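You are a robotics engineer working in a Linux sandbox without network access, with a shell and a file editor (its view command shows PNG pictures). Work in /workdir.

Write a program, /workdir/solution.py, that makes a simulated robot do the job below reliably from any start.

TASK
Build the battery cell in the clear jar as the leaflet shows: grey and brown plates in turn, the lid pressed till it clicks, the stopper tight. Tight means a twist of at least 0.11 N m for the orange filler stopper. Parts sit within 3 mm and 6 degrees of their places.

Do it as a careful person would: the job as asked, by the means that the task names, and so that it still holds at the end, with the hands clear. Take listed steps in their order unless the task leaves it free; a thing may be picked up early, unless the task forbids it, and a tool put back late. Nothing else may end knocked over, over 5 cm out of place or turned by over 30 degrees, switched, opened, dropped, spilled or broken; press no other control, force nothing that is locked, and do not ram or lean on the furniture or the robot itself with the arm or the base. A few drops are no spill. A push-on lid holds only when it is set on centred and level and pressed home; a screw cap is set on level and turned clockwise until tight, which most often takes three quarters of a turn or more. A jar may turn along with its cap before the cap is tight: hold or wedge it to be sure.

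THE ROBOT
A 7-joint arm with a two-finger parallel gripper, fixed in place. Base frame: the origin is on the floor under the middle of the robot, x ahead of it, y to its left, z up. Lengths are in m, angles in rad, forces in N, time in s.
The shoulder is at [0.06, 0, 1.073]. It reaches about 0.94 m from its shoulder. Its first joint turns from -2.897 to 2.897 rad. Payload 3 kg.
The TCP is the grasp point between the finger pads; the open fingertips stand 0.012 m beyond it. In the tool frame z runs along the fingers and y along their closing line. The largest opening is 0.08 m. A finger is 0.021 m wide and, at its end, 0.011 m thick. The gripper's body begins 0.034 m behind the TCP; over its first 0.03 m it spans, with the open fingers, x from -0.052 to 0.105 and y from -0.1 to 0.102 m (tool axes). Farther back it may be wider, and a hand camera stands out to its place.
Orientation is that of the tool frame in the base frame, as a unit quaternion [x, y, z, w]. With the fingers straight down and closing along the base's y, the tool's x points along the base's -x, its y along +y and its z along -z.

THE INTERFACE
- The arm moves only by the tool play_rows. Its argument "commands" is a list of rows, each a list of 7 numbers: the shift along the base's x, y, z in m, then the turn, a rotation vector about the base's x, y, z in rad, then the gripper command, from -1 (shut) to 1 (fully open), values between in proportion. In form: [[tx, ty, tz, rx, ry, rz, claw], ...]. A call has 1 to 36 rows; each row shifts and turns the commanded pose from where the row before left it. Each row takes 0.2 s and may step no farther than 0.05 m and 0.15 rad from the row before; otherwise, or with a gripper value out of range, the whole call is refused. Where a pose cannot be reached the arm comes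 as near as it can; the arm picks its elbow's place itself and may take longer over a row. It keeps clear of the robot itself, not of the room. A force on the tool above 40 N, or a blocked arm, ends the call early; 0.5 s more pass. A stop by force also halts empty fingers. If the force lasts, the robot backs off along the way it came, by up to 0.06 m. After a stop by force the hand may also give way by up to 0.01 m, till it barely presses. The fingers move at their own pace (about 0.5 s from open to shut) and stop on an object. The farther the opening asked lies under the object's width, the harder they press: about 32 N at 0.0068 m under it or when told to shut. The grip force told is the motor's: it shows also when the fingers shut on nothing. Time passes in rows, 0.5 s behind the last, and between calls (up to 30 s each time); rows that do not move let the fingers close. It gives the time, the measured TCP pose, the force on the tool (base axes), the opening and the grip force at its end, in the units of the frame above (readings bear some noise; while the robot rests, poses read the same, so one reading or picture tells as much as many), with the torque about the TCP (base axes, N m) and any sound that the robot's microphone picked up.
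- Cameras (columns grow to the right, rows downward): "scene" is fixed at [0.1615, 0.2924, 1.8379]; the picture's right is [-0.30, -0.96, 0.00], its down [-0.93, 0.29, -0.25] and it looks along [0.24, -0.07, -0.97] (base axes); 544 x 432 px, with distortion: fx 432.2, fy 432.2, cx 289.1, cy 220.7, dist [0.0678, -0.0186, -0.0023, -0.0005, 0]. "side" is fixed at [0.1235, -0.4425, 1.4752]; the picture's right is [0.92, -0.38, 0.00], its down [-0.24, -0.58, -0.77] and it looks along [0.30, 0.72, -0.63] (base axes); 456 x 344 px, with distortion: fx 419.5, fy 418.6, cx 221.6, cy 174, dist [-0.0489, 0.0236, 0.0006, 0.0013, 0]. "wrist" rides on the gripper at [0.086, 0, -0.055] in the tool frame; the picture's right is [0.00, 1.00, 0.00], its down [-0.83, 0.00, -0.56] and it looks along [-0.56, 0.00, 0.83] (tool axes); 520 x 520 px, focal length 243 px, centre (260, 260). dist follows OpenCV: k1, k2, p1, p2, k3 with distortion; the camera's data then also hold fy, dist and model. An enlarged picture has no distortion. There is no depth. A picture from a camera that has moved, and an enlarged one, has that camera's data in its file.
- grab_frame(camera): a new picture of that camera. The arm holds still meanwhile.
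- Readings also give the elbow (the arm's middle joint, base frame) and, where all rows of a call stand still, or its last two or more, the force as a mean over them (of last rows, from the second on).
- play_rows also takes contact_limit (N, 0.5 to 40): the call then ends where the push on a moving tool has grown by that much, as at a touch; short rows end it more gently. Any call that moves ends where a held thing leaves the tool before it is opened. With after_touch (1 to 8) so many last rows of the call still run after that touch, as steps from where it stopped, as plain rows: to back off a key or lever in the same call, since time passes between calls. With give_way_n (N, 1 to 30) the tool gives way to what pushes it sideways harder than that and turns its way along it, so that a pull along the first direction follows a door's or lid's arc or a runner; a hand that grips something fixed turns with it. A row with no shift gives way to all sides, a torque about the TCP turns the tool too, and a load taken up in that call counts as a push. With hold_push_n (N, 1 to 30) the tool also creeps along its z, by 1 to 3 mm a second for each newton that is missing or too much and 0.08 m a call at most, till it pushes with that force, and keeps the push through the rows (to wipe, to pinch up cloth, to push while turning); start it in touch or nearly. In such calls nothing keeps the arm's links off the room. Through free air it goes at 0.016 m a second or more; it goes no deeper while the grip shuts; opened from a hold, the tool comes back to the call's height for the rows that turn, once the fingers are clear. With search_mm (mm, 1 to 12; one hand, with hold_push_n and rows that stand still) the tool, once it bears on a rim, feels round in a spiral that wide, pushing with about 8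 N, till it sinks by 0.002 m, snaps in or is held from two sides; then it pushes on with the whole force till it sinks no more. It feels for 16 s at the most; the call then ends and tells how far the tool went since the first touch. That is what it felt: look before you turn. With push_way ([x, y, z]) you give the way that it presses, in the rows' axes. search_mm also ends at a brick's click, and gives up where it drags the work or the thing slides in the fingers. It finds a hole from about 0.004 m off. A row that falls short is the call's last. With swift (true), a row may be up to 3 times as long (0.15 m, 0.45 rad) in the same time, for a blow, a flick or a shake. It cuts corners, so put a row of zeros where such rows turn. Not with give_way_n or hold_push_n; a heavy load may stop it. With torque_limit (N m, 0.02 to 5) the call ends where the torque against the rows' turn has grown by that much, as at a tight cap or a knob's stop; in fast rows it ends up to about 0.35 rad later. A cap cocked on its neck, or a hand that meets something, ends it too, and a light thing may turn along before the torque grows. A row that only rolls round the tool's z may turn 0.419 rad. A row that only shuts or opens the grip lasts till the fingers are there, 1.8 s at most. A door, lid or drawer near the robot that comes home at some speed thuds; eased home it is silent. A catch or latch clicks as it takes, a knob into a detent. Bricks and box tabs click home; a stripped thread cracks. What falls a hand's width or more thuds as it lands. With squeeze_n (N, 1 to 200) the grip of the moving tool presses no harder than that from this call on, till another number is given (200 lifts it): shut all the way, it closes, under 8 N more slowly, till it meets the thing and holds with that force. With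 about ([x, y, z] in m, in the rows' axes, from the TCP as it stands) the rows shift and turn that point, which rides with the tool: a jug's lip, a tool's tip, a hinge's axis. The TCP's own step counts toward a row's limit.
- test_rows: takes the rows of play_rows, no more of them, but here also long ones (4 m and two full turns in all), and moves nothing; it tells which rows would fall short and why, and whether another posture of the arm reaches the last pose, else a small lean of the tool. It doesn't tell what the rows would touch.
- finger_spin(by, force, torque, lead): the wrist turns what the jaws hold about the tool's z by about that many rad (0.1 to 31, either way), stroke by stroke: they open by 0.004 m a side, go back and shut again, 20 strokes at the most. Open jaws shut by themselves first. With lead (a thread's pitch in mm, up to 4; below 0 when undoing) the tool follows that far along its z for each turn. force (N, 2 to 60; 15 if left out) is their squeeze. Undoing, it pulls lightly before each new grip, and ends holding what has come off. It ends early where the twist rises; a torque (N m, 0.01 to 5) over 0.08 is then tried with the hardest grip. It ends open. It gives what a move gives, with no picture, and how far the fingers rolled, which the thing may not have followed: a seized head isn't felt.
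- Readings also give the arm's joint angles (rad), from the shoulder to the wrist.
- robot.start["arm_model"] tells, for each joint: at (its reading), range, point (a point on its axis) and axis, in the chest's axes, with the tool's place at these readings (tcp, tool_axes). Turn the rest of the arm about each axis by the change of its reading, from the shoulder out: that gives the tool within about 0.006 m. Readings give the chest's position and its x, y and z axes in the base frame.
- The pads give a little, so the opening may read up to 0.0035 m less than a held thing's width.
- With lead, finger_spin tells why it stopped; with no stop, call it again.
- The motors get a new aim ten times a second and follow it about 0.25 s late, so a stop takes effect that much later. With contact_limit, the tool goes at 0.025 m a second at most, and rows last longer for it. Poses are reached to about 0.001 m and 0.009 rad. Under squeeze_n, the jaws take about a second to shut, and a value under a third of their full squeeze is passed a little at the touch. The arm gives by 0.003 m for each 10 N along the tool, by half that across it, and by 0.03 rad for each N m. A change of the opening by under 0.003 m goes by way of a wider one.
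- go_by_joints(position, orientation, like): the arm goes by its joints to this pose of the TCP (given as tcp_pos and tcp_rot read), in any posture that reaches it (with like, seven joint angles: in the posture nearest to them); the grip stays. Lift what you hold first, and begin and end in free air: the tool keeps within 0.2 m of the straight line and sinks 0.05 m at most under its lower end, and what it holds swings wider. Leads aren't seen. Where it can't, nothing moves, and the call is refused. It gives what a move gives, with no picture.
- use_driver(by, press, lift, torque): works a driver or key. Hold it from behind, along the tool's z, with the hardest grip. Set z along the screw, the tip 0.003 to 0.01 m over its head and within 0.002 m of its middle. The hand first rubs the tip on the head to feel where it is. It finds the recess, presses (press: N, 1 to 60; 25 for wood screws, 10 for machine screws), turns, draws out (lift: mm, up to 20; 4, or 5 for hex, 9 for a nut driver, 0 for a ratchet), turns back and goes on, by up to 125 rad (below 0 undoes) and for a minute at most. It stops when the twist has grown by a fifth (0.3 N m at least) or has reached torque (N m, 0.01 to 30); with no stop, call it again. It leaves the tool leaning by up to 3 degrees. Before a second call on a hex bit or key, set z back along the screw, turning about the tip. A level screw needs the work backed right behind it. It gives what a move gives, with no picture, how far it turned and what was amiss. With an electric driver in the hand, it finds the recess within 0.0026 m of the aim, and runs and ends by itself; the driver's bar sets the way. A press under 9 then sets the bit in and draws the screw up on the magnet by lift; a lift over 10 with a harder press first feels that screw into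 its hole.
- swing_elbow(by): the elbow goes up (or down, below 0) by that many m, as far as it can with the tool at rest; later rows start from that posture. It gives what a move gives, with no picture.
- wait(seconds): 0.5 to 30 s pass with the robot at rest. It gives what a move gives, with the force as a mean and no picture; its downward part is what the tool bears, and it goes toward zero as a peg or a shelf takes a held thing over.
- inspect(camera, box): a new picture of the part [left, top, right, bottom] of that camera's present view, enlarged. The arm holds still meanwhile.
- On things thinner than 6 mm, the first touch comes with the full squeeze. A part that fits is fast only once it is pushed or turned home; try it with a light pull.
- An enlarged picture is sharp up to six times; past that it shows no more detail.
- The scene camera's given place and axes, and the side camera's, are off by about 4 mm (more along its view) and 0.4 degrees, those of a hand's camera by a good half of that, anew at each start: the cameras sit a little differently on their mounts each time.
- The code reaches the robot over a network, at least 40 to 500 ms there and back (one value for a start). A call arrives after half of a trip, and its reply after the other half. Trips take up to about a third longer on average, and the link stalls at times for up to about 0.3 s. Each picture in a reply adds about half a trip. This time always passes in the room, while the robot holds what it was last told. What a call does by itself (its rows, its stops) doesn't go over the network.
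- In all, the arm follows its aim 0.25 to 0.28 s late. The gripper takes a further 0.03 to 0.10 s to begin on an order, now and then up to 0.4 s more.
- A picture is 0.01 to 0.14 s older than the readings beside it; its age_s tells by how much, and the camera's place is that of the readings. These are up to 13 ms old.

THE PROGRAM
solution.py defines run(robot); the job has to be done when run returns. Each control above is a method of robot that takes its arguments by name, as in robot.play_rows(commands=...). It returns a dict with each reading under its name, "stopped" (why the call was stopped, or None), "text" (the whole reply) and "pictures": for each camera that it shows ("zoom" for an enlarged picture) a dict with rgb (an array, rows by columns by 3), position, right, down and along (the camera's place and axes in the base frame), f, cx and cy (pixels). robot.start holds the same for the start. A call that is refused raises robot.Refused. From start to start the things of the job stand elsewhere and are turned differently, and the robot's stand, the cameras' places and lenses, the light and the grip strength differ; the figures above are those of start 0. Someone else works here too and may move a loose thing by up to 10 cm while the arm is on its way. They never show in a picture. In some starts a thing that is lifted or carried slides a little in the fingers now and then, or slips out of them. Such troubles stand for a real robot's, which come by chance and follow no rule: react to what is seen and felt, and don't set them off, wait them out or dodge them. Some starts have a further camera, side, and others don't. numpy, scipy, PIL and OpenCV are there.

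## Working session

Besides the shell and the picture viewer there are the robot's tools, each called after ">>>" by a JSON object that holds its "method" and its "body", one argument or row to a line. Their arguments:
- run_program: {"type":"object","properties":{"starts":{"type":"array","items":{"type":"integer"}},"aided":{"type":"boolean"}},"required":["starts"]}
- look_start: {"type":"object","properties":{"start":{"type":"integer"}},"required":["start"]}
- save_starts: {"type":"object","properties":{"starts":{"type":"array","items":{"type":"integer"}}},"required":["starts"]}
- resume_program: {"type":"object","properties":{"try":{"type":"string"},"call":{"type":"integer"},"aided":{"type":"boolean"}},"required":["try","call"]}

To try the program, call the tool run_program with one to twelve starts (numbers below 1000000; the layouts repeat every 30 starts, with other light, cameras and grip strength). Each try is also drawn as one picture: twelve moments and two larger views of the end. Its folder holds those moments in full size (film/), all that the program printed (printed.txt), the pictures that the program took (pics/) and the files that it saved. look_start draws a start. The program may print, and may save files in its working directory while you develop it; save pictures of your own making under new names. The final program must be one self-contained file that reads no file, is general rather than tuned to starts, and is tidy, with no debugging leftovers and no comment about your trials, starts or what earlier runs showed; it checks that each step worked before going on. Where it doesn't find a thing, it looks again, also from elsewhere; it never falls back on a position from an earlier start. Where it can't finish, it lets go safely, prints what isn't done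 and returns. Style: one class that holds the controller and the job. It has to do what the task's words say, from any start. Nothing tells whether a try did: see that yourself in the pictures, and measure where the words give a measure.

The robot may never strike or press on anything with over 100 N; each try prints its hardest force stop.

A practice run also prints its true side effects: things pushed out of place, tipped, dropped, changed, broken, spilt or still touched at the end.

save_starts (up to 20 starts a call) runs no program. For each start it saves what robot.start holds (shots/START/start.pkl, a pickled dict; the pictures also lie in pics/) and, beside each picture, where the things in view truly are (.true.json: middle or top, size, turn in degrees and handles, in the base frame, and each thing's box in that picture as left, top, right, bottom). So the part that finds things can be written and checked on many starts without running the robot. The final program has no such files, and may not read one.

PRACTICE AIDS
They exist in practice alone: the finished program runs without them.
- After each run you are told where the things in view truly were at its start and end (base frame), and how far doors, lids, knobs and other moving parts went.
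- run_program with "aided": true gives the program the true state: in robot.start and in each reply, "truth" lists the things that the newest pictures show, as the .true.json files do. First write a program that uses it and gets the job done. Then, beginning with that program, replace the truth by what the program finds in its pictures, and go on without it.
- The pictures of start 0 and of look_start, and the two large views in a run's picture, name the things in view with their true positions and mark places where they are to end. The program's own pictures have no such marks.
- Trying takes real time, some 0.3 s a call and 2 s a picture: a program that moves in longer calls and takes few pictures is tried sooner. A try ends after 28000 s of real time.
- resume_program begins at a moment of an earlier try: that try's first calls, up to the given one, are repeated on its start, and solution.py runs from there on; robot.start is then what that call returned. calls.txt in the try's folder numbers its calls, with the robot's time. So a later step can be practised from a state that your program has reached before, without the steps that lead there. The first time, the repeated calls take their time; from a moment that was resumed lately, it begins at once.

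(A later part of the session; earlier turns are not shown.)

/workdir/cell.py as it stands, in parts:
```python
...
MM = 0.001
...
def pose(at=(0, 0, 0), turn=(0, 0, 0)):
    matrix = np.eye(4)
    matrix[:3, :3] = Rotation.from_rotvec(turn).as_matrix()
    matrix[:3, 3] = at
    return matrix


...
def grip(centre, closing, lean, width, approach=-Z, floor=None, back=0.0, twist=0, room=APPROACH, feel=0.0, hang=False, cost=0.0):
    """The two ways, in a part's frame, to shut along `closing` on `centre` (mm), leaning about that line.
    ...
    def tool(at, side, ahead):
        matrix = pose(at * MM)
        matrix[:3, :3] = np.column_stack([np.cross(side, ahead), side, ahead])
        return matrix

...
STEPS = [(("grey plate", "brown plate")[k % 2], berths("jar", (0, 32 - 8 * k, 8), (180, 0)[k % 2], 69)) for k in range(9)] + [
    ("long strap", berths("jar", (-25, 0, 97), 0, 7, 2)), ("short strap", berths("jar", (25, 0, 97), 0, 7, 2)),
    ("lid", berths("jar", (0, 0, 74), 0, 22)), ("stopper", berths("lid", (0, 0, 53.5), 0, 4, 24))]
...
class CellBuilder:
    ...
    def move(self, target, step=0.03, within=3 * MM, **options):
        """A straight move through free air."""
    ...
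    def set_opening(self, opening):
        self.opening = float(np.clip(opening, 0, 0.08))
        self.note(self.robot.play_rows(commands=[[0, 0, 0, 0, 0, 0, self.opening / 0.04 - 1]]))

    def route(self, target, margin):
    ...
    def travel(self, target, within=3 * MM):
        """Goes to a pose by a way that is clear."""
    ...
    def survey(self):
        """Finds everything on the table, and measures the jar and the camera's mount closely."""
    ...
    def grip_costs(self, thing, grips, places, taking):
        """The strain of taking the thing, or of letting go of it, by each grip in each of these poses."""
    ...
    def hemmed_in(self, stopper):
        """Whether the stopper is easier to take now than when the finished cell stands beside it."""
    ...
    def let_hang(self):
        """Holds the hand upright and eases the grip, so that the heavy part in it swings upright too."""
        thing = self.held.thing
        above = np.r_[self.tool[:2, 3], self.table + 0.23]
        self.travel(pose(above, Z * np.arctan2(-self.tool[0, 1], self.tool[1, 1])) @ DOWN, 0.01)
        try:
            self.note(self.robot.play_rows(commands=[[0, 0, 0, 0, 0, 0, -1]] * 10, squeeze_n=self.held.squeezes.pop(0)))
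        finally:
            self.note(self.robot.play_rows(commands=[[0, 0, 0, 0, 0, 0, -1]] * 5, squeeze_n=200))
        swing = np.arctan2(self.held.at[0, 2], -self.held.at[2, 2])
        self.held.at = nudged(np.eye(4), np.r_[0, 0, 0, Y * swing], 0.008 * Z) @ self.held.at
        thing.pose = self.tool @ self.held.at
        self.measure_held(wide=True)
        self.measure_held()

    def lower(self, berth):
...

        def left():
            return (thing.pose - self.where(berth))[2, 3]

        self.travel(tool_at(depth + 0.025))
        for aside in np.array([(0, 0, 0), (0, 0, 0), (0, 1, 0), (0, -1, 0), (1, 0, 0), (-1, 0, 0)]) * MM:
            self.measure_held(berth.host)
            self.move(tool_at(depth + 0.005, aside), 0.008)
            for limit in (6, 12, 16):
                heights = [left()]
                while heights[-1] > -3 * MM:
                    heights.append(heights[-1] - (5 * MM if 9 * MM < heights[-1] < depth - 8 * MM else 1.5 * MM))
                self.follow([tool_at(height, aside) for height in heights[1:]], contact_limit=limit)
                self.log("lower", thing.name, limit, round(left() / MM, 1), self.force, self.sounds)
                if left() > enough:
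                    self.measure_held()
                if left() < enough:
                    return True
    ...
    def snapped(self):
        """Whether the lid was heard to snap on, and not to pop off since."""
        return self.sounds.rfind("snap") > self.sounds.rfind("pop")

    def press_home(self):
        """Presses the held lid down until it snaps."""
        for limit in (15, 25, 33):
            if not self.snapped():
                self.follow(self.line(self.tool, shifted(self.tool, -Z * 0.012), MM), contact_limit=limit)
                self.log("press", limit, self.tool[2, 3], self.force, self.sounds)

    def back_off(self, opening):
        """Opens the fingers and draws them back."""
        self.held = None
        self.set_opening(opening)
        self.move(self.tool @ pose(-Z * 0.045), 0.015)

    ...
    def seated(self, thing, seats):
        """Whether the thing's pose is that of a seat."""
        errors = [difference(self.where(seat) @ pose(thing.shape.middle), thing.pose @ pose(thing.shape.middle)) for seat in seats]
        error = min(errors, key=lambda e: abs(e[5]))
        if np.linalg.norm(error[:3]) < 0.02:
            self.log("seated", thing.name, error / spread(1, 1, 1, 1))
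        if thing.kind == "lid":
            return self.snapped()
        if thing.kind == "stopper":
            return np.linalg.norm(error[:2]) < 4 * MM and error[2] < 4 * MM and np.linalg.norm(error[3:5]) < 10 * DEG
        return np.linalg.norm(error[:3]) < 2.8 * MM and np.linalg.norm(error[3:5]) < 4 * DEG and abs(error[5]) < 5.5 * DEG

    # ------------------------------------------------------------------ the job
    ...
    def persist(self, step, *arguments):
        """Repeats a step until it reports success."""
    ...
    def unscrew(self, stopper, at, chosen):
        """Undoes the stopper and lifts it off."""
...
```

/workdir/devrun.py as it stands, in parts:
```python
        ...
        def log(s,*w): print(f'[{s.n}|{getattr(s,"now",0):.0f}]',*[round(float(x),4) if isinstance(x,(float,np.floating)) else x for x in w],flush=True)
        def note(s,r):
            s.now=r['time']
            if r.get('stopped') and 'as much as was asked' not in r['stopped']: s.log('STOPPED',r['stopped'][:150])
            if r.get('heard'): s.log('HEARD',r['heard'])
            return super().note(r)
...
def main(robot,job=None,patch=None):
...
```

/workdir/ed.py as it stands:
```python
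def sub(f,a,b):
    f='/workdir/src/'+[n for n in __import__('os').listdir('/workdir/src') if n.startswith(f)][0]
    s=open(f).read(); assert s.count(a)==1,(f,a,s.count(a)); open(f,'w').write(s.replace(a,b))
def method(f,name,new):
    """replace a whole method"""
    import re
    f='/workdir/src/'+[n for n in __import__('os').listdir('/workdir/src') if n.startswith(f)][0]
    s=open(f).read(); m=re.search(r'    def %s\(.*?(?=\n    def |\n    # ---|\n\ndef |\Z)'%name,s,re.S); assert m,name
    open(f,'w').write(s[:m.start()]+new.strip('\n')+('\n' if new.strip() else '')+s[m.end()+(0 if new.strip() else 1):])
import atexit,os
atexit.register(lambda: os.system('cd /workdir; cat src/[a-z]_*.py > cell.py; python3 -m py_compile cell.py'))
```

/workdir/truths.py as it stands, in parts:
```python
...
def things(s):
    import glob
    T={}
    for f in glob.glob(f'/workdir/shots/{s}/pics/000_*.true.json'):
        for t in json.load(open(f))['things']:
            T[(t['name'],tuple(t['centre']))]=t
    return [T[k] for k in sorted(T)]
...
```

>>> {"method": "run_program", "body": {
  "starts": [30,42,46,49,48,41]
}}

```text
start 30: the program ran to its end; ended at 563 s after 200 calls; force stops 1, the hardest at 40 N; side effects: none; picture: runs/018_start30/film.png
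truly, at the start (base frame, m): grey negative plate middle [0.325, 0.494, 0.794], turned -107.0 degrees; grey negative plate middle [0.364, 0.482, 0.794], turned -107.0 degrees; grey negative plate middle [0.402, 0.47, 0.794], turned -107.0 degrees; grey negative plate middle [0.44, 0.458, 0.794], turned -107.0 degrees; grey negative plate middle [0.478, 0.446, 0.794], turned -107.0 degrees; long post strap middle [0.658, 0.623, 0.758], turned -113.0 degrees; brown positive plate middle [0.4, -0.024, 0.794], turned -104.0 degrees; brown positive plate middle [0.438, -0.034, 0.794], turned -104.0 degrees; brown positive plate middle [0.477, -0.044, 0.794], turned -104.0 degrees; brown positive plate middle [0.516, -0.054, 0.794], turned -104.0 degrees; short post strap middle [0.331, 0.217, 0.758], turned -96.0 degrees; black cell lid middle [0.742, 0.04, 0.767], turned 116.0 degrees; orange filler stopper middle [0.611, 0.173, 0.754], turned 15.0 degrees; clear cell jar middle [0.46, 0.25, 0.792], turned -90.0 degrees; grey plate board middle [0.402, 0.47, 0.753], turned -107.0 degrees; vent rest middle [0.607, 0.108, 0.748], turned -76.0 degrees
truly, at the end (base frame, m): grey negative plate middle [0.491, 0.25, 0.808], turned -90.0 degrees; grey negative plate middle [0.475, 0.25, 0.808], turned -90.0 degrees; grey negative plate middle [0.46, 0.249, 0.808], turned -90.0 degrees; grey negative plate middle [0.44, 0.458, 0.794], turned -107.0 degrees; grey negative plate middle [0.478, 0.446, 0.794], turned -107.0 degrees; long post strap middle [0.658, 0.623, 0.758], turned -113.0 degrees; brown positive plate middle [0.484, 0.25, 0.808], turned -90.0 degrees; brown positive plate middle [0.502, -0.09, 0.814], turned 72.0 degrees; brown positive plate middle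 [0.468, 0.25, 0.808], turned -90.0 degrees; brown positive plate middle [0.517, -0.055, 0.794], turned -104.0 degrees; short post strap middle [0.331, 0.217, 0.758], turned -96.0 degrees; black cell lid middle [0.742, 0.04, 0.767], turned 116.0 degrees; orange filler stopper middle [0.611, 0.173, 0.754], turned 15.0 degrees; clear cell jar middle [0.46, 0.25, 0.792], turned -90.0 degrees

start 42: the program ran to its end; ended at 787 s after 313 calls; force stops 0; side effects: none; picture: runs/018_start42/film.png
truly, at the start (base frame, m): grey negative plate middle [0.382, 0.428, 0.794], turned -106.0 degrees; grey negative plate middle [0.421, 0.417, 0.794], turned -106.0 degrees; grey negative plate middle [0.459, 0.406, 0.794], turned -106.0 degrees; grey negative plate middle [0.497, 0.394, 0.794], turned -106.0 degrees; grey negative plate middle [0.536, 0.383, 0.794], turned -106.0 degrees; long post strap middle [0.464, 0.643, 0.758], turned -27.0 degrees; brown positive plate middle [0.558, 0.005, 0.794], turned -103.0 degrees; brown positive plate middle [0.597, -0.004, 0.794], turned -103.0 degrees; brown positive plate middle [0.636, -0.012, 0.794], turned -103.0 degrees; brown positive plate middle [0.675, -0.021, 0.794], turned -103.0 degrees; short post strap middle [0.486, -0.192, 0.758], turned 115.0 degrees; black cell lid middle [0.679, 0.244, 0.767], turned 8.0 degrees; orange filler stopper middle [0.618, 0.181, 0.754], turned -94.0 degrees; brown plate board middle [0.617, -0.008, 0.753], turned -103.0 degrees; clear cell jar middle [0.51, 0.2, 0.792], turned -90.0 degrees; vent rest middle [0.655, 0.12, 0.748], turned -90.0 degrees
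truly, at the end (base frame, m): grey negative plate middle [0.542, 0.201, 0.808], turned -90.0 degrees; grey negative plate middle [0.526, 0.2, 0.808], turned -90.0 degrees; grey negative plate middle [0.51, 0.201, 0.808], turned -90.0 degrees; grey negative plate middle [0.494, 0.201, 0.808], turned -90.0 degrees; grey negative plate middle [0.478, 0.201, 0.808], turned -90.0 degrees; long post strap middle [0.511, 0.225, 0.867], turned -90.0 degrees; brown positive plate middle [0.534, 0.201, 0.808], turned -90.0 degrees; brown positive plate middle [0.518, 0.2, 0.808], turned -90.0 degrees; brown positive plate middle [0.502, 0.201, 0.808], turned -90.0 degrees; brown positive plate middle [0.486, 0.2, 0.808], turned -90.0 degrees; short post strap middle [0.435, -0.146, 0.758], turned 92.0 degrees; black cell lid middle [0.679, 0.244, 0.767], turned 8.0 degrees; orange filler stopper middle [0.618, 0.181, 0.754], turned -94.0 degrees; clear cell jar middle [0.51, 0.2, 0.792], turned -90.0 degrees

start 46: the program ran to its end; ended at 790 s after 312 calls; force stops 0; side effects: none; picture: runs/018_start46/film.png
truly, at the start (base frame, m): grey negative plate middle [0.079, 0.593, 0.794], turned -44.0 degrees; grey negative plate middle [0.107, 0.622, 0.794], turned -44.0 degrees; grey negative plate middle [0.135, 0.65, 0.794], turned -44.0 degrees; grey negative plate middle [0.163, 0.679, 0.794], turned -44.0 degrees; grey negative plate middle [0.191, 0.707, 0.794], turned -44.0 degrees; long post strap middle [0.186, 0.346, 0.758], turned 75.0 degrees; brown positive plate middle [0.431, 0.285, 0.794], turned -63.0 degrees; brown positive plate middle [0.467, 0.303, 0.794], turned -63.0 degrees; brown positive plate middle [0.502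, 0.322, 0.794], turned -63.0 degrees; brown positive plate middle [0.538, 0.34, 0.794], turned -63.0 degrees; short post strap middle [0.548, 0.14, 0.758], turned 105.0 degrees; black cell lid middle [0.057, 0.825, 0.767], turned 170.0 degrees; orange filler stopper middle [0.345, 0.37, 0.76], turned 99.0 degrees; brown plate board middle [0.484, 0.313, 0.753], turned -63.0 degrees
truly, at the end (base frame, m): grey negative plate middle [0.313, 0.454, 0.808], turned -45.0 degrees; grey negative plate middle [0.302, 0.443, 0.808], turned -45.0 degrees; grey negative plate middle [0.29, 0.432, 0.808], turned -45.0 degrees; grey negative plate middle [0.279, 0.42, 0.808], turned -45.0 degrees; grey negative plate middle [0.268, 0.409, 0.808], turned -45.0 degrees; long post strap middle [0.272, 0.45, 0.867], turned 134.0 degrees; brown positive plate middle [0.308, 0.448, 0.808], turned -45.0 degrees; brown positive plate middle [0.296, 0.437, 0.808], turned -45.0 degrees; brown positive plate middle [0.285, 0.426, 0.808], turned -45.0 degrees; brown positive plate middle [0.273, 0.415, 0.808], turned -45.0 degrees; short post strap middle [0.308, 0.414, 0.867], turned 135.0 degrees; black cell lid middle [0.29, 0.432, 0.855], turned -44.0 degrees; orange filler stopper middle [0.29, 0.432, 0.888], turned -46.0 degrees; clear cell jar middle [0.29, 0.432, 0.792], turned -45.0 degrees

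start 49: the program ran to its end; ended at 670 s after 282 calls; force stops 0; side effects: none; picture: runs/018_start49/film.png
truly, at the start (base frame, m): grey negative plate middle [0.064, 0.667, 0.794], turned -65.0 degrees; grey negative plate middle [0.101, 0.684, 0.794], turned -65.0 degrees; grey negative plate middle [0.137, 0.701, 0.794], turned -65.0 degrees; grey negative plate middle [0.173, 0.717, 0.794], turned -65.0 degrees; grey negative plate middle [0.209, 0.734, 0.794], turned -65.0 degrees; long post strap middle [-0.032, 0.614, 0.758], turned -52.0 degrees; brown positive plate middle [0.36, 0.263, 0.794], turned -38.0 degrees; brown positive plate middle [0.385, 0.295, 0.794], turned -38.0 degrees; brown positive plate middle [0.409, 0.326, 0.794], turned -38.0 degrees; brown positive plate middle [0.434, 0.357, 0.794], turned -38.0 degrees; short post strap middle [0.546, 0.515, 0.758], turned 6.0 degrees; black cell lid middle [0.358, 0.675, 0.767], turned -41.0 degrees; orange filler stopper middle [0.378, 0.583, 0.754], turned -48.0 degrees; brown plate board middle [0.397, 0.31, 0.753], turned -38.0 degrees
truly, at the end (base frame, m): grey negative plate middle [0.313, 0.524, 0.808], turned -46.0 degrees; grey negative plate middle [0.301, 0.514, 0.808], turned -46.0 degrees; grey negative plate middle [0.29, 0.502, 0.808], turned -46.0 degrees; grey negative plate middle [0.278, 0.491, 0.808], turned -46.0 degrees; grey negative plate middle [0.267, 0.48, 0.808], turned -46.0 degrees; long post strap middle [0.272, 0.521, 0.867], turned -46.0 degrees; brown positive plate middle [0.307, 0.519, 0.808], turned -46.0 degrees; brown positive plate middle [0.296, 0.508, 0.808], turned -46.0 degrees; brown positive plate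 middle [0.284, 0.497, 0.808], turned -46.0 degrees; brown positive plate middle [0.273, 0.486, 0.808], turned -46.0 degrees; short post strap middle [0.308, 0.484, 0.867], turned 134.0 degrees; black cell lid middle [0.29, 0.502, 0.855], turned -45.0 degrees; orange filler stopper middle [0.29, 0.502, 0.888], turned -111.0 degrees; clear cell jar middle [0.29, 0.502, 0.792], turned -46.0 degrees; brown plate board middle [0.397, 0.31, 0.753], turned -38.0 degrees

start 48: the program ran to its end; ended at 417 s after 201 calls; force stops 0; side effects: cl plate8 is still touched; picture: runs/018_start48/film.png
truly, at the start (base frame, m): grey negative plate middle [0.078, 0.729, 0.794], turned -36.0 degrees; grey negative plate middle [0.101, 0.761, 0.794], turned -36.0 degrees; grey negative plate middle [0.125, 0.794, 0.794], turned -36.0 degrees; grey negative plate middle [0.148, 0.826, 0.794], turned -36.0 degrees; grey negative plate middle [0.172, 0.858, 0.794], turned -36.0 degrees; long post strap middle [0.156, 0.516, 0.758], turned 39.0 degrees; brown positive plate middle [0.419, 0.395, 0.794], turned -38.0 degrees; brown positive plate middle [0.444, 0.427, 0.794], turned -38.0 degrees; brown positive plate middle [0.469, 0.458, 0.794], turned -38.0 degrees; brown positive plate middle [0.493, 0.49, 0.794], turned -38.0 degrees; short post strap middle [0.355, 0.343, 0.758], turned 159.0 degrees; black cell lid middle [0.286, 0.747, 0.767], turned 62.0 degrees; orange filler stopper middle [0.549, 0.582, 0.754], turned 34.0 degrees; clear cell jar middle [0.255, 0.608, 0.792], turned -45.0 degrees
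truly, at the end (base frame, m): grey negative plate middle [0.276, 0.631, 0.808], turned -45.0 degrees; grey negative plate middle [0.266, 0.619, 0.808], turned -45.0 degrees; grey negative plate middle [0.253, 0.609, 0.808], turned -45.0 degrees; grey negative plate middle [0.242, 0.597, 0.808], turned -45.0 degrees; grey negative plate middle [0.171, 0.859, 0.839], turned -36.0 degrees; long post strap middle [0.156, 0.516, 0.758], turned 39.0 degrees; brown positive plate middle [0.27, 0.626, 0.808], turned -45.0 degrees; brown positive plate middle [0.259, 0.613, 0.808], turned -45.0 degrees; brown positive plate middle [0.249, 0.602, 0.808], turned -45.0 degrees; brown positive plate middle [0.237, 0.591, 0.808], turned -45.0 degrees; short post strap middle [0.355, 0.343, 0.758], turned 159.0 degrees; black cell lid middle [0.286, 0.747, 0.767], turned 62.0 degrees; orange filler stopper middle [0.549, 0.582, 0.754], turned 34.0 degrees; grey plate board middle [0.125, 0.793, 0.753], turned -36.0 degrees; leaflet middle [0.438, 0.887, 0.873], turned -44.0 degrees; clear cell jar middle [0.254, 0.608, 0.792], turned -45.0 degrees

start 41: the program ran to its end; ended at 567 s after 252 calls; force stops 0; side effects: none; picture: runs/018_start41/film.png
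truly, at the start (base frame, m): grey negative plate middle [0.452, -0.489, 0.794], turned -175.0 degrees; grey negative plate middle [0.455, -0.529, 0.794], turned -175.0 degrees; grey negative plate middle [0.459, -0.569, 0.794], turned -175.0 degrees; grey negative plate middle [0.462, -0.609, 0.794], turned -175.0 degrees; grey negative plate middle [0.465, -0.649, 0.794], turned -175.0 degrees; long post strap middle [0.217, -0.344, 0.758], turned -129.0 degrees; brown positive plate middle [0.042, -0.357, 0.794], turned 168.0 degrees; brown positive plate middle [0.034, -0.396, 0.794], turned 168.0 degrees; brown positive plate middle [0.026, -0.435, 0.794], turned 168.0 degrees; brown positive plate middle [0.018, -0.475, 0.794], turned 168.0 degrees; short post strap middle [-0.187, -0.478, 0.758], turned -112.0 degrees; black cell lid middle [0.325, -0.57, 0.767], turned 1.0 degrees; orange filler stopper middle [0.2, -0.601, 0.754], turned 92.0 degrees; clear cell jar middle [0.2, -0.46, 0.792], turned 180.0 degrees; vent rest middle [0.12, -0.605, 0.748], turned 180.0 degrees; grey plate board middle [0.459, -0.569, 0.753], turned -175.0 degrees
truly, at the end (base frame, m): grey negative plate middle [0.199, -0.492, 0.808], turned 180.0 degrees; grey negative plate middle [0.199, -0.476, 0.808], turned 180.0 degrees; grey negative plate middle [0.199, -0.46, 0.808], turned 179.0 degrees; grey negative plate middle [0.199, -0.444, 0.808], turned 180.0 degrees; grey negative plate middle [0.199, -0.428, 0.808], turned 180.0 degrees; long post strap middle [0.225, -0.461, 0.867], turned 180.0 degrees; brown positive plate middle [0.199, -0.484, 0.808], turned 179.0 degrees; brown positive plate middle [0.199, -0.468, 0.808], turned 179.0 degrees; brown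 positive plate middle [0.2, -0.452, 0.808], turned 179.0 degrees; brown positive plate middle [0.2, -0.436, 0.808], turned 180.0 degrees; short post strap middle [0.174, -0.46, 0.867], turned -1.0 degrees; black cell lid middle [0.2, -0.46, 0.855], turned -180.0 degrees; orange filler stopper middle [0.2, -0.46, 0.888], turned 33.0 degrees; clear cell jar middle [0.2, -0.46, 0.792], turned 180.0 degrees; brown plate board middle [0.03, -0.416, 0.753], turned 168.0 degrees; vent rest middle [0.12, -0.605, 0.748], turned 180.0 degrees
```

```bash
cd /workdir; cat > sm <<'E'
#!/bin/bash
# compact summary of troubles
for d in runs/$1_start*; do echo "== ${d#runs/}"; grep -h "Trying\|Giving\|STOPPED\|HEARD\|Error\|could not\|built\|^real\|spin\|height\|unscrew" $d/log.txt | grep -v "twist at the wrist rose to the torque asked for$" | sed 's/the twist at the wrist rose to the torque asked for/rose/; s/Trying again, as //' | cut -c1-${2:-90} | uniq -c | sed 's/^ *//; s/^1 //' | head -${3:-14} | tr '\n' ';'; echo; done
E
chmod +x sm; ./sm 018
```

```text
== 018_start30
[32|220] STOPPED stopped in row 14: the held thing left the tool; the commanded pose is no;[32|220] HEARD thud;the brown plate 2 slipped out of the fingers.;the brown plate 2 is not between the fingers.;[48|351] STOPPED stopped in row 1: the force on the tool passed its limit at 40 N (the rea;the brown plate 2 is not between the fingers.;[59|443] STOPPED stopped in row 4: the held thing left the tool; the commanded pose is now;the brown plate 2 slipped out of the fingers.;10 there is no way to take a brown plate.;Giving up, as there is no way to take a brown plate. Not done: the brown plate, the grey p;real 693 cpu 209;
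== 018_start41
[75|426] HEARD snap;[83|490] HEARD pop;[84|560] spin rose 12.339 -0.0039;[85|563] height 0.0483;The cell is built.;real 696 cpu 145;
== 018_start42
the short strap slipped out of the fingers.;[84|549] STOPPED stopped in row 1: the held thing left the tool; the commanded pose is now;the hand met something (stopped in row 1: the held thing left the tool; the commanded pose;the short strap slipped out of the fingers.;[92|623] STOPPED stopped in row 1: the held thing left the tool; the commanded pose is now;the hand met something (stopped in row 1: the held thing left the tool; the commanded pose;[111|781] STOPPED stopped in row 12: the held thing left the tool; the commanded pose is n;[111|781] HEARD thud;the short strap slipped out of the fingers.;Giving up, as the short strap slipped out of the fingers. Not done: the short strap, the l;real 990 cpu 303;
== 018_start46
[89|600] HEARD snap;[98|712] STOPPED it has come off its thread and is still held;[98|712] spin it has come off its thread and is still held 9.25 -0.0037;[99|715] height 0.049;[99|728] STOPPED it has come off its thread and is still held;[99|728] spin it has come off its thread and is still held 1.047 0.0002;[100|731] height 0.0484;[100|756] STOPPED it has come off its thread and is still held;[100|756] HEARD pop;[100|756] spin it has come off its thread and is still held 0.716 0.001;[101|758] height 0.0487;[101|782] spin rose 0.838 0.0004;[102|785] height 0.0485;The cell is built.;
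== 018_start48
10 there is no clear way.;Giving up, as there is no clear way. Not done: the grey plate, the long strap, the short s;10 there is no clear way.;The hand could not be cleared, as there is no clear way.;real 520 cpu 98;
== 018_start49
[79|495] HEARD snap;[87|588] HEARD pop;[88|664] spin rose 12.392 -0.0036;[89|666] height 0.0483;The cell is built.;real 830 cpu 212;
```

```bash
cd /workdir; for s in 41 49; do grep -B9 -A4 "HEARD pop" runs/018_start$s/log.txt | grep -v cand | cut -c1-130; echo; done; grep -B6 -A3 "thread" runs/018_start46/log.txt | head -12 | cut -c1-130; grep -B3 -A3 "lower stopper" runs/016_start3/log.txt | cut -c1-130
```

```text
[79|440] find stopper False [67.8 67.4 67.3 67.3 67.1] [ 199.3 -600.4  760.3]
[79|440] plan stopper 1.49 (0.0286, array([ 0.,  0., -1.]), 'lid')
[80|473] confirm stopper 0.71 0.91 [-0.3 -0.3 -0.4 -1.4  0.4 -1.9]
[81|475] confirm stopper 0.65 0.92 [ 0.1 -0.   0.4  0.5 -0.1 -0.1]
[81|480] grip stopper 0.0278 [ 0.  -0.7 -0.2 -0.3 -0.4 -0.6]
[82|481] held stopper [0.54, 0.51] 0.85 [ 0.5  0.5 -0.9 -1.   1.  -0. ]
[82|481] plan stopper 0.86 (0.0278, array([ 0.,  0., -1.]), 'lid')
[83|486] held stopper [0.58, 0.55] 0.91 [ 0.2  0.2 -0.1  0.1 -1.2  0. ]
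[83|490] HEARD pop
[83|490] lower stopper 6 0.8 [-0.8  0.8  2.5] snappop
[84|492] confirm stopper 0.79 0.95 [-0.4 -0.1 -0.3 -0.3  0.5  0.6]
[84|492] seated stopper [ 0.1 -0.4  0.5 -0.3  0.6  0.5]
[84|560] STOPPED the twist at the wrist rose to the torque asked for

[83|511] find stopper False [] 0
[83|511] plan stopper 17.03 (0.0286, array([ 0. , -0.9, -0.3]), 'lid')
[84|548] confirm stopper 0.74 0.95 [ 0.5  0.2  0.5 -2.2  1.7  0.6]
[85|550] confirm stopper 0.69 0.92 [-1.4 -0.8 -0.6  0.7 -0.5 -0.1]
[85|554] grip stopper 0.027 [-0.5 -0.2 -0.6 -0.4  0.1 -0.1]
[86|555] held stopper [0.65, 0.71] 0.93 [-2.  -0.7  1.1 -0.2  2.7  1.8]
[86|555] plan stopper 11.24 (0.027, array([-0. , -0.9, -0.4]), 'lid')
[87|583] held stopper [0.86, 0.89] 0.89 [ 0.9 -0.4 -0.9  0.4  3.4  0.2]
[87|588] HEARD pop
[87|588] lower stopper 6 -0.4 [ 1.6 -0.8  3.1] snappop
[88|590] confirm stopper 0.78 0.88 [-2.3  0.7 -0.   1.4  0.7 -0.2]
[88|590] seated stopper [-0.2  0.1 -0.4  1.4  0.6 -0.3]
[88|664] STOPPED the twist at the wrist rose to the torque asked for

[96|651] held stopper [0.52, 0.5] 0.83 [ 0.1  0.6 -0.2 -0.4 -0.6  0. ]
[96|651] plan stopper 0.78 (0.0278, array([-0.,  0., -1.]), 'lid')
[97|657] held stopper [0.65, 0.61] 0.9 [ 0.5  0.1 -0.2  0.2  0.4 -0. ]
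[97|661] lower stopper 6 -0.2 [-0.1  0.6  0.8] snap
[98|664] confirm stopper 0.78 0.93 [ 0.7  0.3 -0.2  0.2 -0.4 -0.6]
[98|664] seated stopper [ 0.4 -0.4 -0.4  0.2 -0.2 -0.6]
[98|712] STOPPED it has come off its thread and is still held
[98|712] spin it has come off its thread and is still held 9.25 -0.0037
[99|715] confirm stopper 0.83 0.96 [ 0.2 -0.3 -4.1 -0.2 -0.  -0.1]
[99|715] seated stopper [ 0.6 -0.6 -4.5 -0.1 -0.2 -0.7]
[99|715] height 0.049
[99|728] STOPPED it has come off its thread and is still held
[25|200] held stopper [0.52, 0.46] 0.77 [ 0.2  0.4 -0.2  0.2 -0.2 -0. ]
[25|200] plan stopper 0.92 (0.0272, array([ 0.1, -0.1, -1. ]), 'lid')
[26|204] held stopper [0.59, 0.54] 0.8 [ 0.4  0.1 -0.2 -0.3  0.6 -0. ]
[26|208] lower stopper 6 0.3 [-0.3  0.  -0.1] 
[27|212] confirm stopper 0.76 0.95 [ 0.5  0.5 -0.4 -0.3  0.1  0.2]
[27|212] seated stopper [ 0.4  0.3 -0.1 -0.6 -0.3  0.2]
[27|284] STOPPED the twist at the wrist rose to the torque asked for
```

```bash
cd /workdir; for r in 018_start41 018_start46 018_start49 015_start4 016_start3; do echo $r; grep -h "lower lid\|press\|seated lid\|confirm lid\|seated .*strap" runs/$r/log.txt | tail -7 | cut -d' ' -f2- | cut -c1-70 | tr '\n' ';'; echo; done; ls runs/018_start41 | grep -v "^v"; grep -n -i "pop\|snap" runs/018_start41/calls.txt | cut -c1-200;  grep -B3 -m1 "HEARD pop" runs/015_start4/log.txt | cut -c1-120; tail -5 runs/018_start41/calls.txt | cut -c1-200
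```

```text
018_start41
confirm lid 0.77 0.84 [ 1.1 -1.   0.1 -0.2  0.  -0.1];confirm lid 0.77 0.83 [ 0.3  0.1  0.1 -0.   0.2 -0. ];lower lid 6 5.4 [1.4 0.4 1.9] ;lower lid 12 1.4 [-0.6  0.5  1.2] ;press 15 0.8811 [-1.5  0.6 -0.8] snap;confirm lid 0.66 0.65 [-0.7  0.8 -0.1  0.1 -0.   0.1];seated lid [ 0.2 -0.2  0.2  0.1 -0.1  0. ];
018_start46
seated short strap [ 0.7  0.4  0.1 -0.6  0.1 -0.1];confirm lid 0.87 0.86 [-1.2  2.4 -0.2  0.4  0.4 -0.4];confirm lid 0.85 0.89 [ 0.1 -0.   0.1  0.2 -0.2 -0. ];lower lid 6 1.3 [-0.8 -0.8  1.1] ;press 15 0.8828 [-0.5 -0.7  0.6] snap;confirm lid 0.76 0.79 [ 0.8  0.6  0.2 -0.  -0.3 -0.1];seated lid [ 0.4 -0.1  0.1 -0.2 -0.1 -0.1];
018_start49
confirm lid 0.83 0.9 [ 0.   0.3  0.1  0.2 -0.1 -0. ];lower lid 6 19.0 [ 0.7 -1.2  0.4] ;lower lid 6 5.0 [ 3.4 -0.2  0.1] ;lower lid 12 1.1 [ 0.5 -1.5  2.2] ;press 15 0.8816 [ 0.1 -2.1 -0.1] snap;confirm lid 0.75 0.85 [-0.3 -0.3  0.1 -0.  -0.3  0.1];seated lid [-0.2  0.3 -0.  -0.1 -0.1 -0. ];
015_start4
lower lid 6 19.7 [-0.9  0.9 -0.1] ;lower lid 6 19.9 [-0.1 -0.9  1.2] ;lower lid 6 5.2 [-0.8 -0.1  1. ] ;lower lid 12 1.1 [-0.5 -0.6  1.1] ;press 15 0.8808 [-4.  -2.3  3.5] snap;confirm lid 0.76 0.84 [-0.2  0.4  0.2 -0.2  0.1 -0. ];seated lid [ 0.5 -0.3  0.2 -0.1  0.2 -0. ];
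016_start3
confirm lid 0.73 0.71 [ 0.3  3.5  0.1 -0.1 -0.3 -0.4];confirm lid 0.71 0.78 [-0.3  0.2  0.5  0.1  0.1 -0.1];lower lid 6 1.4 [-0.3  0.1  0.5] ;press 15 0.8817 [0.  0.1 0.1] snap;confirm lid 0.81 0.84 [-0.3 -0.4  0.2 -0.4  0.5 -0.2];seated lid [ 0.2 -0.4  0.2 -0.2  0.2 -0.3];
calls.txt
film
film.png
log.txt
pics
printed.txt
solution.py
[102|796] confirm stopper 0.82 0.95 [-0.1 -0.9  0.8 -0.4 -0.6  1.1]
[103|799] confirm stopper 0.79 0.93 [ 0.   0.3  0.2  0.4  0.  -0. ]
[103|810] grip stopper 0.0277 [ 0.1  0.2  0.2 -0.2  0.2 -0. ]
[103|812] HEARD pop
248 561.6 s play_rows
249 562.9 s play_rows
250 563.0 s inspect
251 564.1 s play_rows
252 566.6 s play_rows
```

```bash
cd /workdir
cat > /tmp/e.py <<'E'
from ed import *
sub('c','''        self.note(self.robot.play_rows(commands=[[0, 0, 0, 0, 0, 0, self.opening / 0.04 - 1]]))
''','''        self.note(self.robot.play_rows(commands=[[0, 0, 0, 0, 0, 0, self.opening / 0.04 - 1]], squeeze_n=200))

    def squeeze(self, force, rows=5):
        """Holds on with no more than this force from now on."""
        self.note(self.robot.play_rows(commands=[[0, 0, 0, 0, 0, 0, -1]] * rows, squeeze_n=force))
''')
sub('f','''        try:
            self.note(self.robot.play_rows(commands=[[0, 0, 0, 0, 0, 0, -1]] * 10, squeeze_n=self.held.squeezes.pop(0)))
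        finally:
            self.note(self.robot.play_rows(commands=[[0, 0, 0, 0, 0, 0, -1]] * 5, squeeze_n=200))
''','''        self.squeeze(self.held.squeezes.pop(0), 10)
        self.squeeze(200)
''')
sub('f','''            for limit in (6, 12, 16):
''','''            if thing.kind == "stopper":
                self.squeeze(4)  # so that it can settle on its thread without prying at the lid
            for limit in (3, 5) if thing.kind == "stopper" else (6, 12, 16):
''')
E
python3 /tmp/e.py; cat > solution.py <<'E'
import sys; sys.path.insert(0,'/workdir')
import devrun, numpy as np
def job(c,m):
    from cell import pose,shifted,Z,MM
    r=c.robot; spin=r.finger_spin
    def fs(**k):
        rep=spin(**k); c.log('TEXT',k,rep['text'][:900].replace('\n',' | ')); return rep
    r.finger_spin=fs
    c.survey()
    if c.hemmed_in(c.things['stopper']): c.persist(c.advance,*m.STEPS[-1],True)
    c.persist(c.advance,*m.STEPS[-2],False)
    st,lid=c.things['stopper'],c.things['lid']
    for k in range(5):
        c.log('CYCLE',k)
        c.persist(c.advance,*m.STEPS[-1],False)
        c.persist(c.tighten)
        grips=[g for way in m.ROUND for g in m.grip((0,0,22),way,0,28.6)]
        axis=lid.pose@pose(Z*(st.pose-lid.pose)[2,3]); ch=grips[c.grip_costs(st,grips,[axis],True).argmin()]
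        c.travel(axis@ch.tool@pose(-Z*.03))
        if not c.snapped():
            c.move(axis@ch.tool,.005); c.set_opening(0); c.press_home(); c.back_off(ch.opening)
        if k<4: c.unscrew(st,axis,ch)
def run(robot): devrun.main(robot,job)
E
```

```text
(no output)
```

>>> {"method": "run_program", "body": {
  "starts": [46,41]
}}

```text
start 46: the program ran to its end; ended at 548 s after 182 calls; force stops 10, the hardest at 50 N; side effects: cl vent is still touched; picture: runs/019_start46/film.png
truly, at the start (base frame, m): grey negative plate middle [0.079, 0.593, 0.794], turned -44.0 degrees; grey negative plate middle [0.107, 0.622, 0.794], turned -44.0 degrees; grey negative plate middle [0.135, 0.65, 0.794], turned -44.0 degrees; grey negative plate middle [0.163, 0.679, 0.794], turned -44.0 degrees; grey negative plate middle [0.191, 0.707, 0.794], turned -44.0 degrees; long post strap middle [0.186, 0.346, 0.758], turned 75.0 degrees; brown positive plate middle [0.431, 0.285, 0.794], turned -63.0 degrees; brown positive plate middle [0.467, 0.303, 0.794], turned -63.0 degrees; brown positive plate middle [0.502, 0.322, 0.794], turned -63.0 degrees; brown positive plate middle [0.538, 0.34, 0.794], turned -63.0 degrees; short post strap middle [0.548, 0.14, 0.758], turned 105.0 degrees; black cell lid middle [0.057, 0.825, 0.767], turned 170.0 degrees; orange filler stopper middle [0.345, 0.37, 0.76], turned 99.0 degrees; brown plate board middle [0.484, 0.313, 0.753], turned -63.0 degrees
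truly, at the end (base frame, m): grey negative plate middle [0.079, 0.593, 0.794], turned -44.0 degrees; grey negative plate middle [0.107, 0.622, 0.794], turned -44.0 degrees; grey negative plate middle [0.135, 0.65, 0.794], turned -44.0 degrees; grey negative plate middle [0.163, 0.679, 0.794], turned -44.0 degrees; grey negative plate middle [0.191, 0.707, 0.794], turned -44.0 degrees; long post strap middle [0.186, 0.346, 0.758], turned 75.0 degrees; brown positive plate middle [0.431, 0.285, 0.794], turned -63.0 degrees; brown positive plate middle [0.467, 0.303, 0.794], turned -63.0 degrees; brown positive plate middle [0.502, 0.322, 0.794], turned -63.0 degrees; brown positive plate middle [0.538, 0.34, 0.794], turned -63.0 degrees; short post strap middle [0.548, 0.14, 0.758], turned 105.0 degrees; black cell lid middle [0.291, 0.434, 0.876], turned 67.0 degrees; orange filler stopper middle [0.291, 0.434, 0.911], turned -31.0 degrees; clear cell jar middle [0.291, 0.434, 0.814], turned 67.0 degrees; vent rest middle [0.449, 0.477, 0.748], turned -45.0 degrees; brown plate board middle [0.484, 0.313, 0.753], turned -63.0 degrees

start 41: the program ran to its end; ended at 905 s after 197 calls; force stops 0; side effects: none; picture: runs/019_start41/film.png
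truly, at the start (base frame, m): grey negative plate middle [0.452, -0.489, 0.794], turned -175.0 degrees; grey negative plate middle [0.455, -0.529, 0.794], turned -175.0 degrees; grey negative plate middle [0.459, -0.569, 0.794], turned -175.0 degrees; grey negative plate middle [0.462, -0.609, 0.794], turned -175.0 degrees; grey negative plate middle [0.465, -0.649, 0.794], turned -175.0 degrees; long post strap middle [0.217, -0.344, 0.758], turned -129.0 degrees; brown positive plate middle [0.042, -0.357, 0.794], turned 168.0 degrees; brown positive plate middle [0.034, -0.396, 0.794], turned 168.0 degrees; brown positive plate middle [0.026, -0.435, 0.794], turned 168.0 degrees; brown positive plate middle [0.018, -0.475, 0.794], turned 168.0 degrees; short post strap middle [-0.187, -0.478, 0.758], turned -112.0 degrees; black cell lid middle [0.325, -0.57, 0.767], turned 1.0 degrees; orange filler stopper middle [0.2, -0.601, 0.754], turned 92.0 degrees; clear cell jar middle [0.2, -0.46, 0.792], turned 180.0 degrees; vent rest middle [0.12, -0.605, 0.748], turned 180.0 degrees; grey plate board middle [0.459, -0.569, 0.753], turned -175.0 degrees
truly, at the end (base frame, m): grey negative plate middle [0.452, -0.489, 0.794], turned -175.0 degrees; grey negative plate middle [0.455, -0.529, 0.794], turned -175.0 degrees; grey negative plate middle [0.459, -0.569, 0.794], turned -175.0 degrees; grey negative plate middle [0.462, -0.609, 0.794], turned -175.0 degrees; grey negative plate middle [0.465, -0.649, 0.794], turned -175.0 degrees; long post strap middle [0.217, -0.344, 0.758], turned -129.0 degrees; brown positive plate middle [0.042, -0.357, 0.794], turned 168.0 degrees; brown positive plate middle [0.034, -0.396, 0.794], turned 168.0 degrees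; brown positive plate middle [0.026, -0.435, 0.794], turned 168.0 degrees; brown positive plate middle [0.018, -0.475, 0.794], turned 168.0 degrees; short post strap middle [-0.187, -0.478, 0.758], turned -112.0 degrees; black cell lid middle [0.2, -0.46, 0.854], turned 180.0 degrees; orange filler stopper middle [0.2, -0.46, 0.887], turned 160.0 degrees; clear cell jar middle [0.2, -0.46, 0.792], turned -179.0 degrees; vent rest middle [0.12, -0.605, 0.748], turned 180.0 degrees; brown plate board middle [0.03, -0.416, 0.753], turned 168.0 degrees
```

```bash
cd /workdir; for s in 46 41; do grep "CYCLE\|HEARD\|lower stop\|\] spin\|height\|\] unscrew\|Trying\|STOPPED stop" runs/019_start$s/log.txt | head -32 | cut -d' ' -f2- | sed 's/the twist at the wrist rose to the torque asked for/rose/' | cut -c1-75 | tr '\n' ';'; echo; echo; done; grep TEXT runs/019_start46/log.txt | head -2 | cut -c1-640
```

```text
lower stopper 3 -2.3 [0.6 0.2 0.4] ;HEARD snap;CYCLE 0;lower stopper 3 -0.3 [-1.1  0.2  1. ] snap;spin rose 12.479 -0.0049;height 0.0474;unscrew it has come off its thread and is still held -4.189 0.0278 13.0 tim;CYCLE 1;STOPPED stopped in row 2: the force on the tool passed its limit at 41 N (t;again, as the hand met something (stopped in row 2: the force on the tool p;STOPPED stopped in row 3: the force on the tool passed its limit at 47 N (t;again, as the hand met something (stopped in row 3: the force on the tool p;STOPPED stopped in row 3: the force on the tool passed its limit at 44 N (t;again, as the hand met something (stopped in row 3: the force on the tool p;STOPPED stopped in row 3: the force on the tool passed its limit at 48 N (t;again, as the hand met something (stopped in row 3: the force on the tool p;STOPPED stopped in row 3: the force on the tool passed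 its limit at 48 N (t;again, as the hand met something (stopped in row 3: the force on the tool p;STOPPED stopped in row 3: the force on the tool passed its limit at 48 N (t;again, as the hand met something (stopped in row 3: the force on the tool p;STOPPED stopped in row 3: the force on the tool passed its limit at 50 N (t;again, as the hand met something (stopped in row 3: the force on the tool p;STOPPED stopped in row 3: the force on the tool passed its limit at 43 N (t;again, as the hand met something (stopped in row 3: the force on the tool p;STOPPED stopped in row 3: the force on the tool passed its limit at 42 N (t;again, as the hand met something (stopped in row 3: the force on the tool p;STOPPED stopped in row 3: the force on the tool passed its limit at 46 N (t;again, as the hand met something (stopped in row 3: the force on the tool p;

HEARD snap;CYCLE 0;lower stopper 3 -0.0 [0.2 0.4 0.2] snap;spin rose 12.217 -0.0048;height 0.0472;unscrew it has come off its thread and is still held -12.915 0.0282 13.9 ti;CYCLE 1;lower stopper 3 0.3 [-0.1  0.2 -0.1] snap;spin rose 12.462 -0.0053;height 0.0475;unscrew it has come off its thread and is still held -12.933 0.0273 14.6 ti;CYCLE 2;lower stopper 3 -0.3 [ 0.4  0.2 -0.5] snap;spin it has come off its thread and is still held 12.444 -0.0047;height 0.0472;spin rose 0.035 -0.0001;height 0.0469;unscrew it has come off its thread and is still held -12.933 0.0276 13.2 ti;CYCLE 3;lower stopper 3 -0.0 [ 0.7  0.2 -0.2] snap;spin rose 12.584 -0.0031;height 0.0473;unscrew it has come off its thread and is still held -12.915 0.0279 13.9 ti;CYCLE 4;lower stopper 3 -0.2 [-0.3 -0.1 -0.7] snap;spin rose 12.462 -0.0048;height 0.0474;

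[41|377] TEXT {'by': 20, 'torque': 0.16, 'lead': 3} time: 437.6 | tcp_pos: [0.2903, 0.4302, 0.8958] | tcp_rot: [0.764, -0.645, 0.001, 0.003] | force: [-0.6, -0.3, 0.6] | mean force: [-0.14, -0.2, 0.11] | wrist_torque: [-0.01, -0.01, -0.03] | width: 0.0435 | finger_force: 0.0 | joint angles: [0.712, 0.127, 0.36, 2.433, -0.082, 0.597, -0.6] | elbow: [0.1303, 0.0932, 1.3795] | chest position: [-0.0002, 0.0001, 1.0729] | chest axes: [[1.0, 0.0, 0.0], [0.0, 1.0, 0.0], [0.0, 0.0, 1.0]] | fingers rolled: 12.479 | strokes: 7 | stopped: the twist at the wrist rose to the torque asked for
[42|449] TEXT {'by': -20, 'lead': -3} time: 458.7 | tcp_pos: [0.2901, 0.4303, 0.902] | tcp_rot: [0.607, 0.795, -0.001, -0.007] | force: [0.1, -0.3, -2.2] | wrist_torque: [-0.01, -0.04, -0.01] | width: 0.0278 | finger_force: 13.0 | joint angles: [-0.113, 0.272, 1.161, 2.423, -0.396, 0.646, -3.622] | elbow: [0.1833, 0.0634, 1.367] | chest position: [-0.0002, 0.0001, 1.0729] | chest axes: [[1.0, 0.0, 0.0], [0.0, 1.0, 0.0], [0.0, 0.0, 1.0]] | fingers rolled: -4.189 | strokes: 2 | stopped: it has come off its thread and is still held
```

```bash
cd /workdir
grep -v "cand\|find" runs/018_start42/log.txt | sed -n '/short strap/,$p' | cut -c1-105 | head -34
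```

```text
[67|432] plan short strap 2.52 (0.022, array([ 0.,  0., -1.]), 'jar')
[68|439] confirm short strap 0.65 0.8 [ 1.1  0.7 -0.1 -0.5  0.7  0.4]
[69|441] confirm short strap 0.65 0.74 [ 0.   0.2 -0.1  0.1  0.  -0. ]
[69|445] grip short strap 0.0232 [ 0.5 -0.1  0.1 -0.1  0.4 -0. ]
[70|447] held short strap [0.63, 0.59] 0.81 [-0.5  0.1 -0.3  0.   0.   0.1]
[70|447] plan short strap 8.49 (0.0232, array([-0., -0., -1.]), 'base')
[71|462] held short strap [0.49, 0.44] 0.69 [-0.1 -0.   0.   0.1 -0.   0. ]
[71|466] lower short strap 6 -0.7 [ 0.5  0.8 -0.5] 
[72|469] confirm short strap 0.66 0.76 [-0.4  0.2 -0.4 -0.2  0.6  0.1]
[72|469] plan short strap 2.49 (0.022, array([ 0.,  0., -1.]), 'jar')
[73|472] confirm short strap 0.66 0.79 [ 0.   0.1 -0.3  0.1 -0.   0.1]
[74|474] confirm short strap 0.66 0.75 [ 0.3 -0.   0.2  0.  -0.  -0. ]
[74|480] grip short strap 0.0229 [ 0.1  0.3 -0.3  0.2 -0.2 -0. ]
[75|481] held short strap [0.51, 0.47] 0.76 [-0.4  0.  -0.   0.1 -0.   0.1]
[75|481] plan short strap 8.49 (0.0229, array([-0.,  0., -1.]), 'base')
[76|497] held short strap [0.56, 0.51] 0.82 [-0.2 -0.   0.1  0.1 -0.  -0. ]
[76|501] lower short strap 6 -0.5 [-1.   0.7 -1.5] 
[77|504] confirm short strap 0.67 0.8 [-0.2 -0.2 -0.5  0.1  0.4  0.1]
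[77|504] plan short strap 2.49 (0.022, array([ 0.,  0., -1.]), 'jar')
[78|507] confirm short strap 0.66 0.81 [ 0.1 -0.2 -0.1 -0.   0.2  0.1]
[79|509] confirm short strap 0.68 0.8 [-0.3  0.2  0.1  0.  -0.  -0.1]
[79|513] grip short strap 0.0228 [-0.2  0.3  0.5  0.1  0.3 -0.2]
[80|515] held short strap [0.53, 0.48] 0.82 [-0.2  0.  -0.3  0.   0.   0.1]
[80|515] plan short strap 8.49 (0.0228, array([-0., -0., -1.]), 'base')
[81|529] held short strap [0.54, 0.49] 0.8 [-0.1  0.   0.   0.   0.   0. ]
[81|533] lower short strap 6 -0.1 [ 0.1 -0.2 -1.3] 
[82|536] confirm short strap 0.67 0.8 [-0.6  0.  -0.8 -0.3  0.9 -0.1]
[82|536] plan short strap 2.49 (0.022, array([ 0.,  0., -1.]), 'jar')
[83|540] confirm short strap 0.65 0.81 [-0.  -0.2 -0.2 -0.1  0.2  0.1]
[84|542] confirm short strap 0.66 0.78 [-0.1  0.2  0.2  0.1  0.   0. ]
[84|546] grip short strap 0.023 [-0.5  0.2 -0.1 -0.2  0.4  0.1]
Trying again, as the short strap slipped out of the fingers.
[84|549] STOPPED stopped in row 1: the held thing left the tool; the commanded pose is now the measured o
Trying again, as the hand met something (stopped in row 1: the held thing left the tool; the commanded po
```

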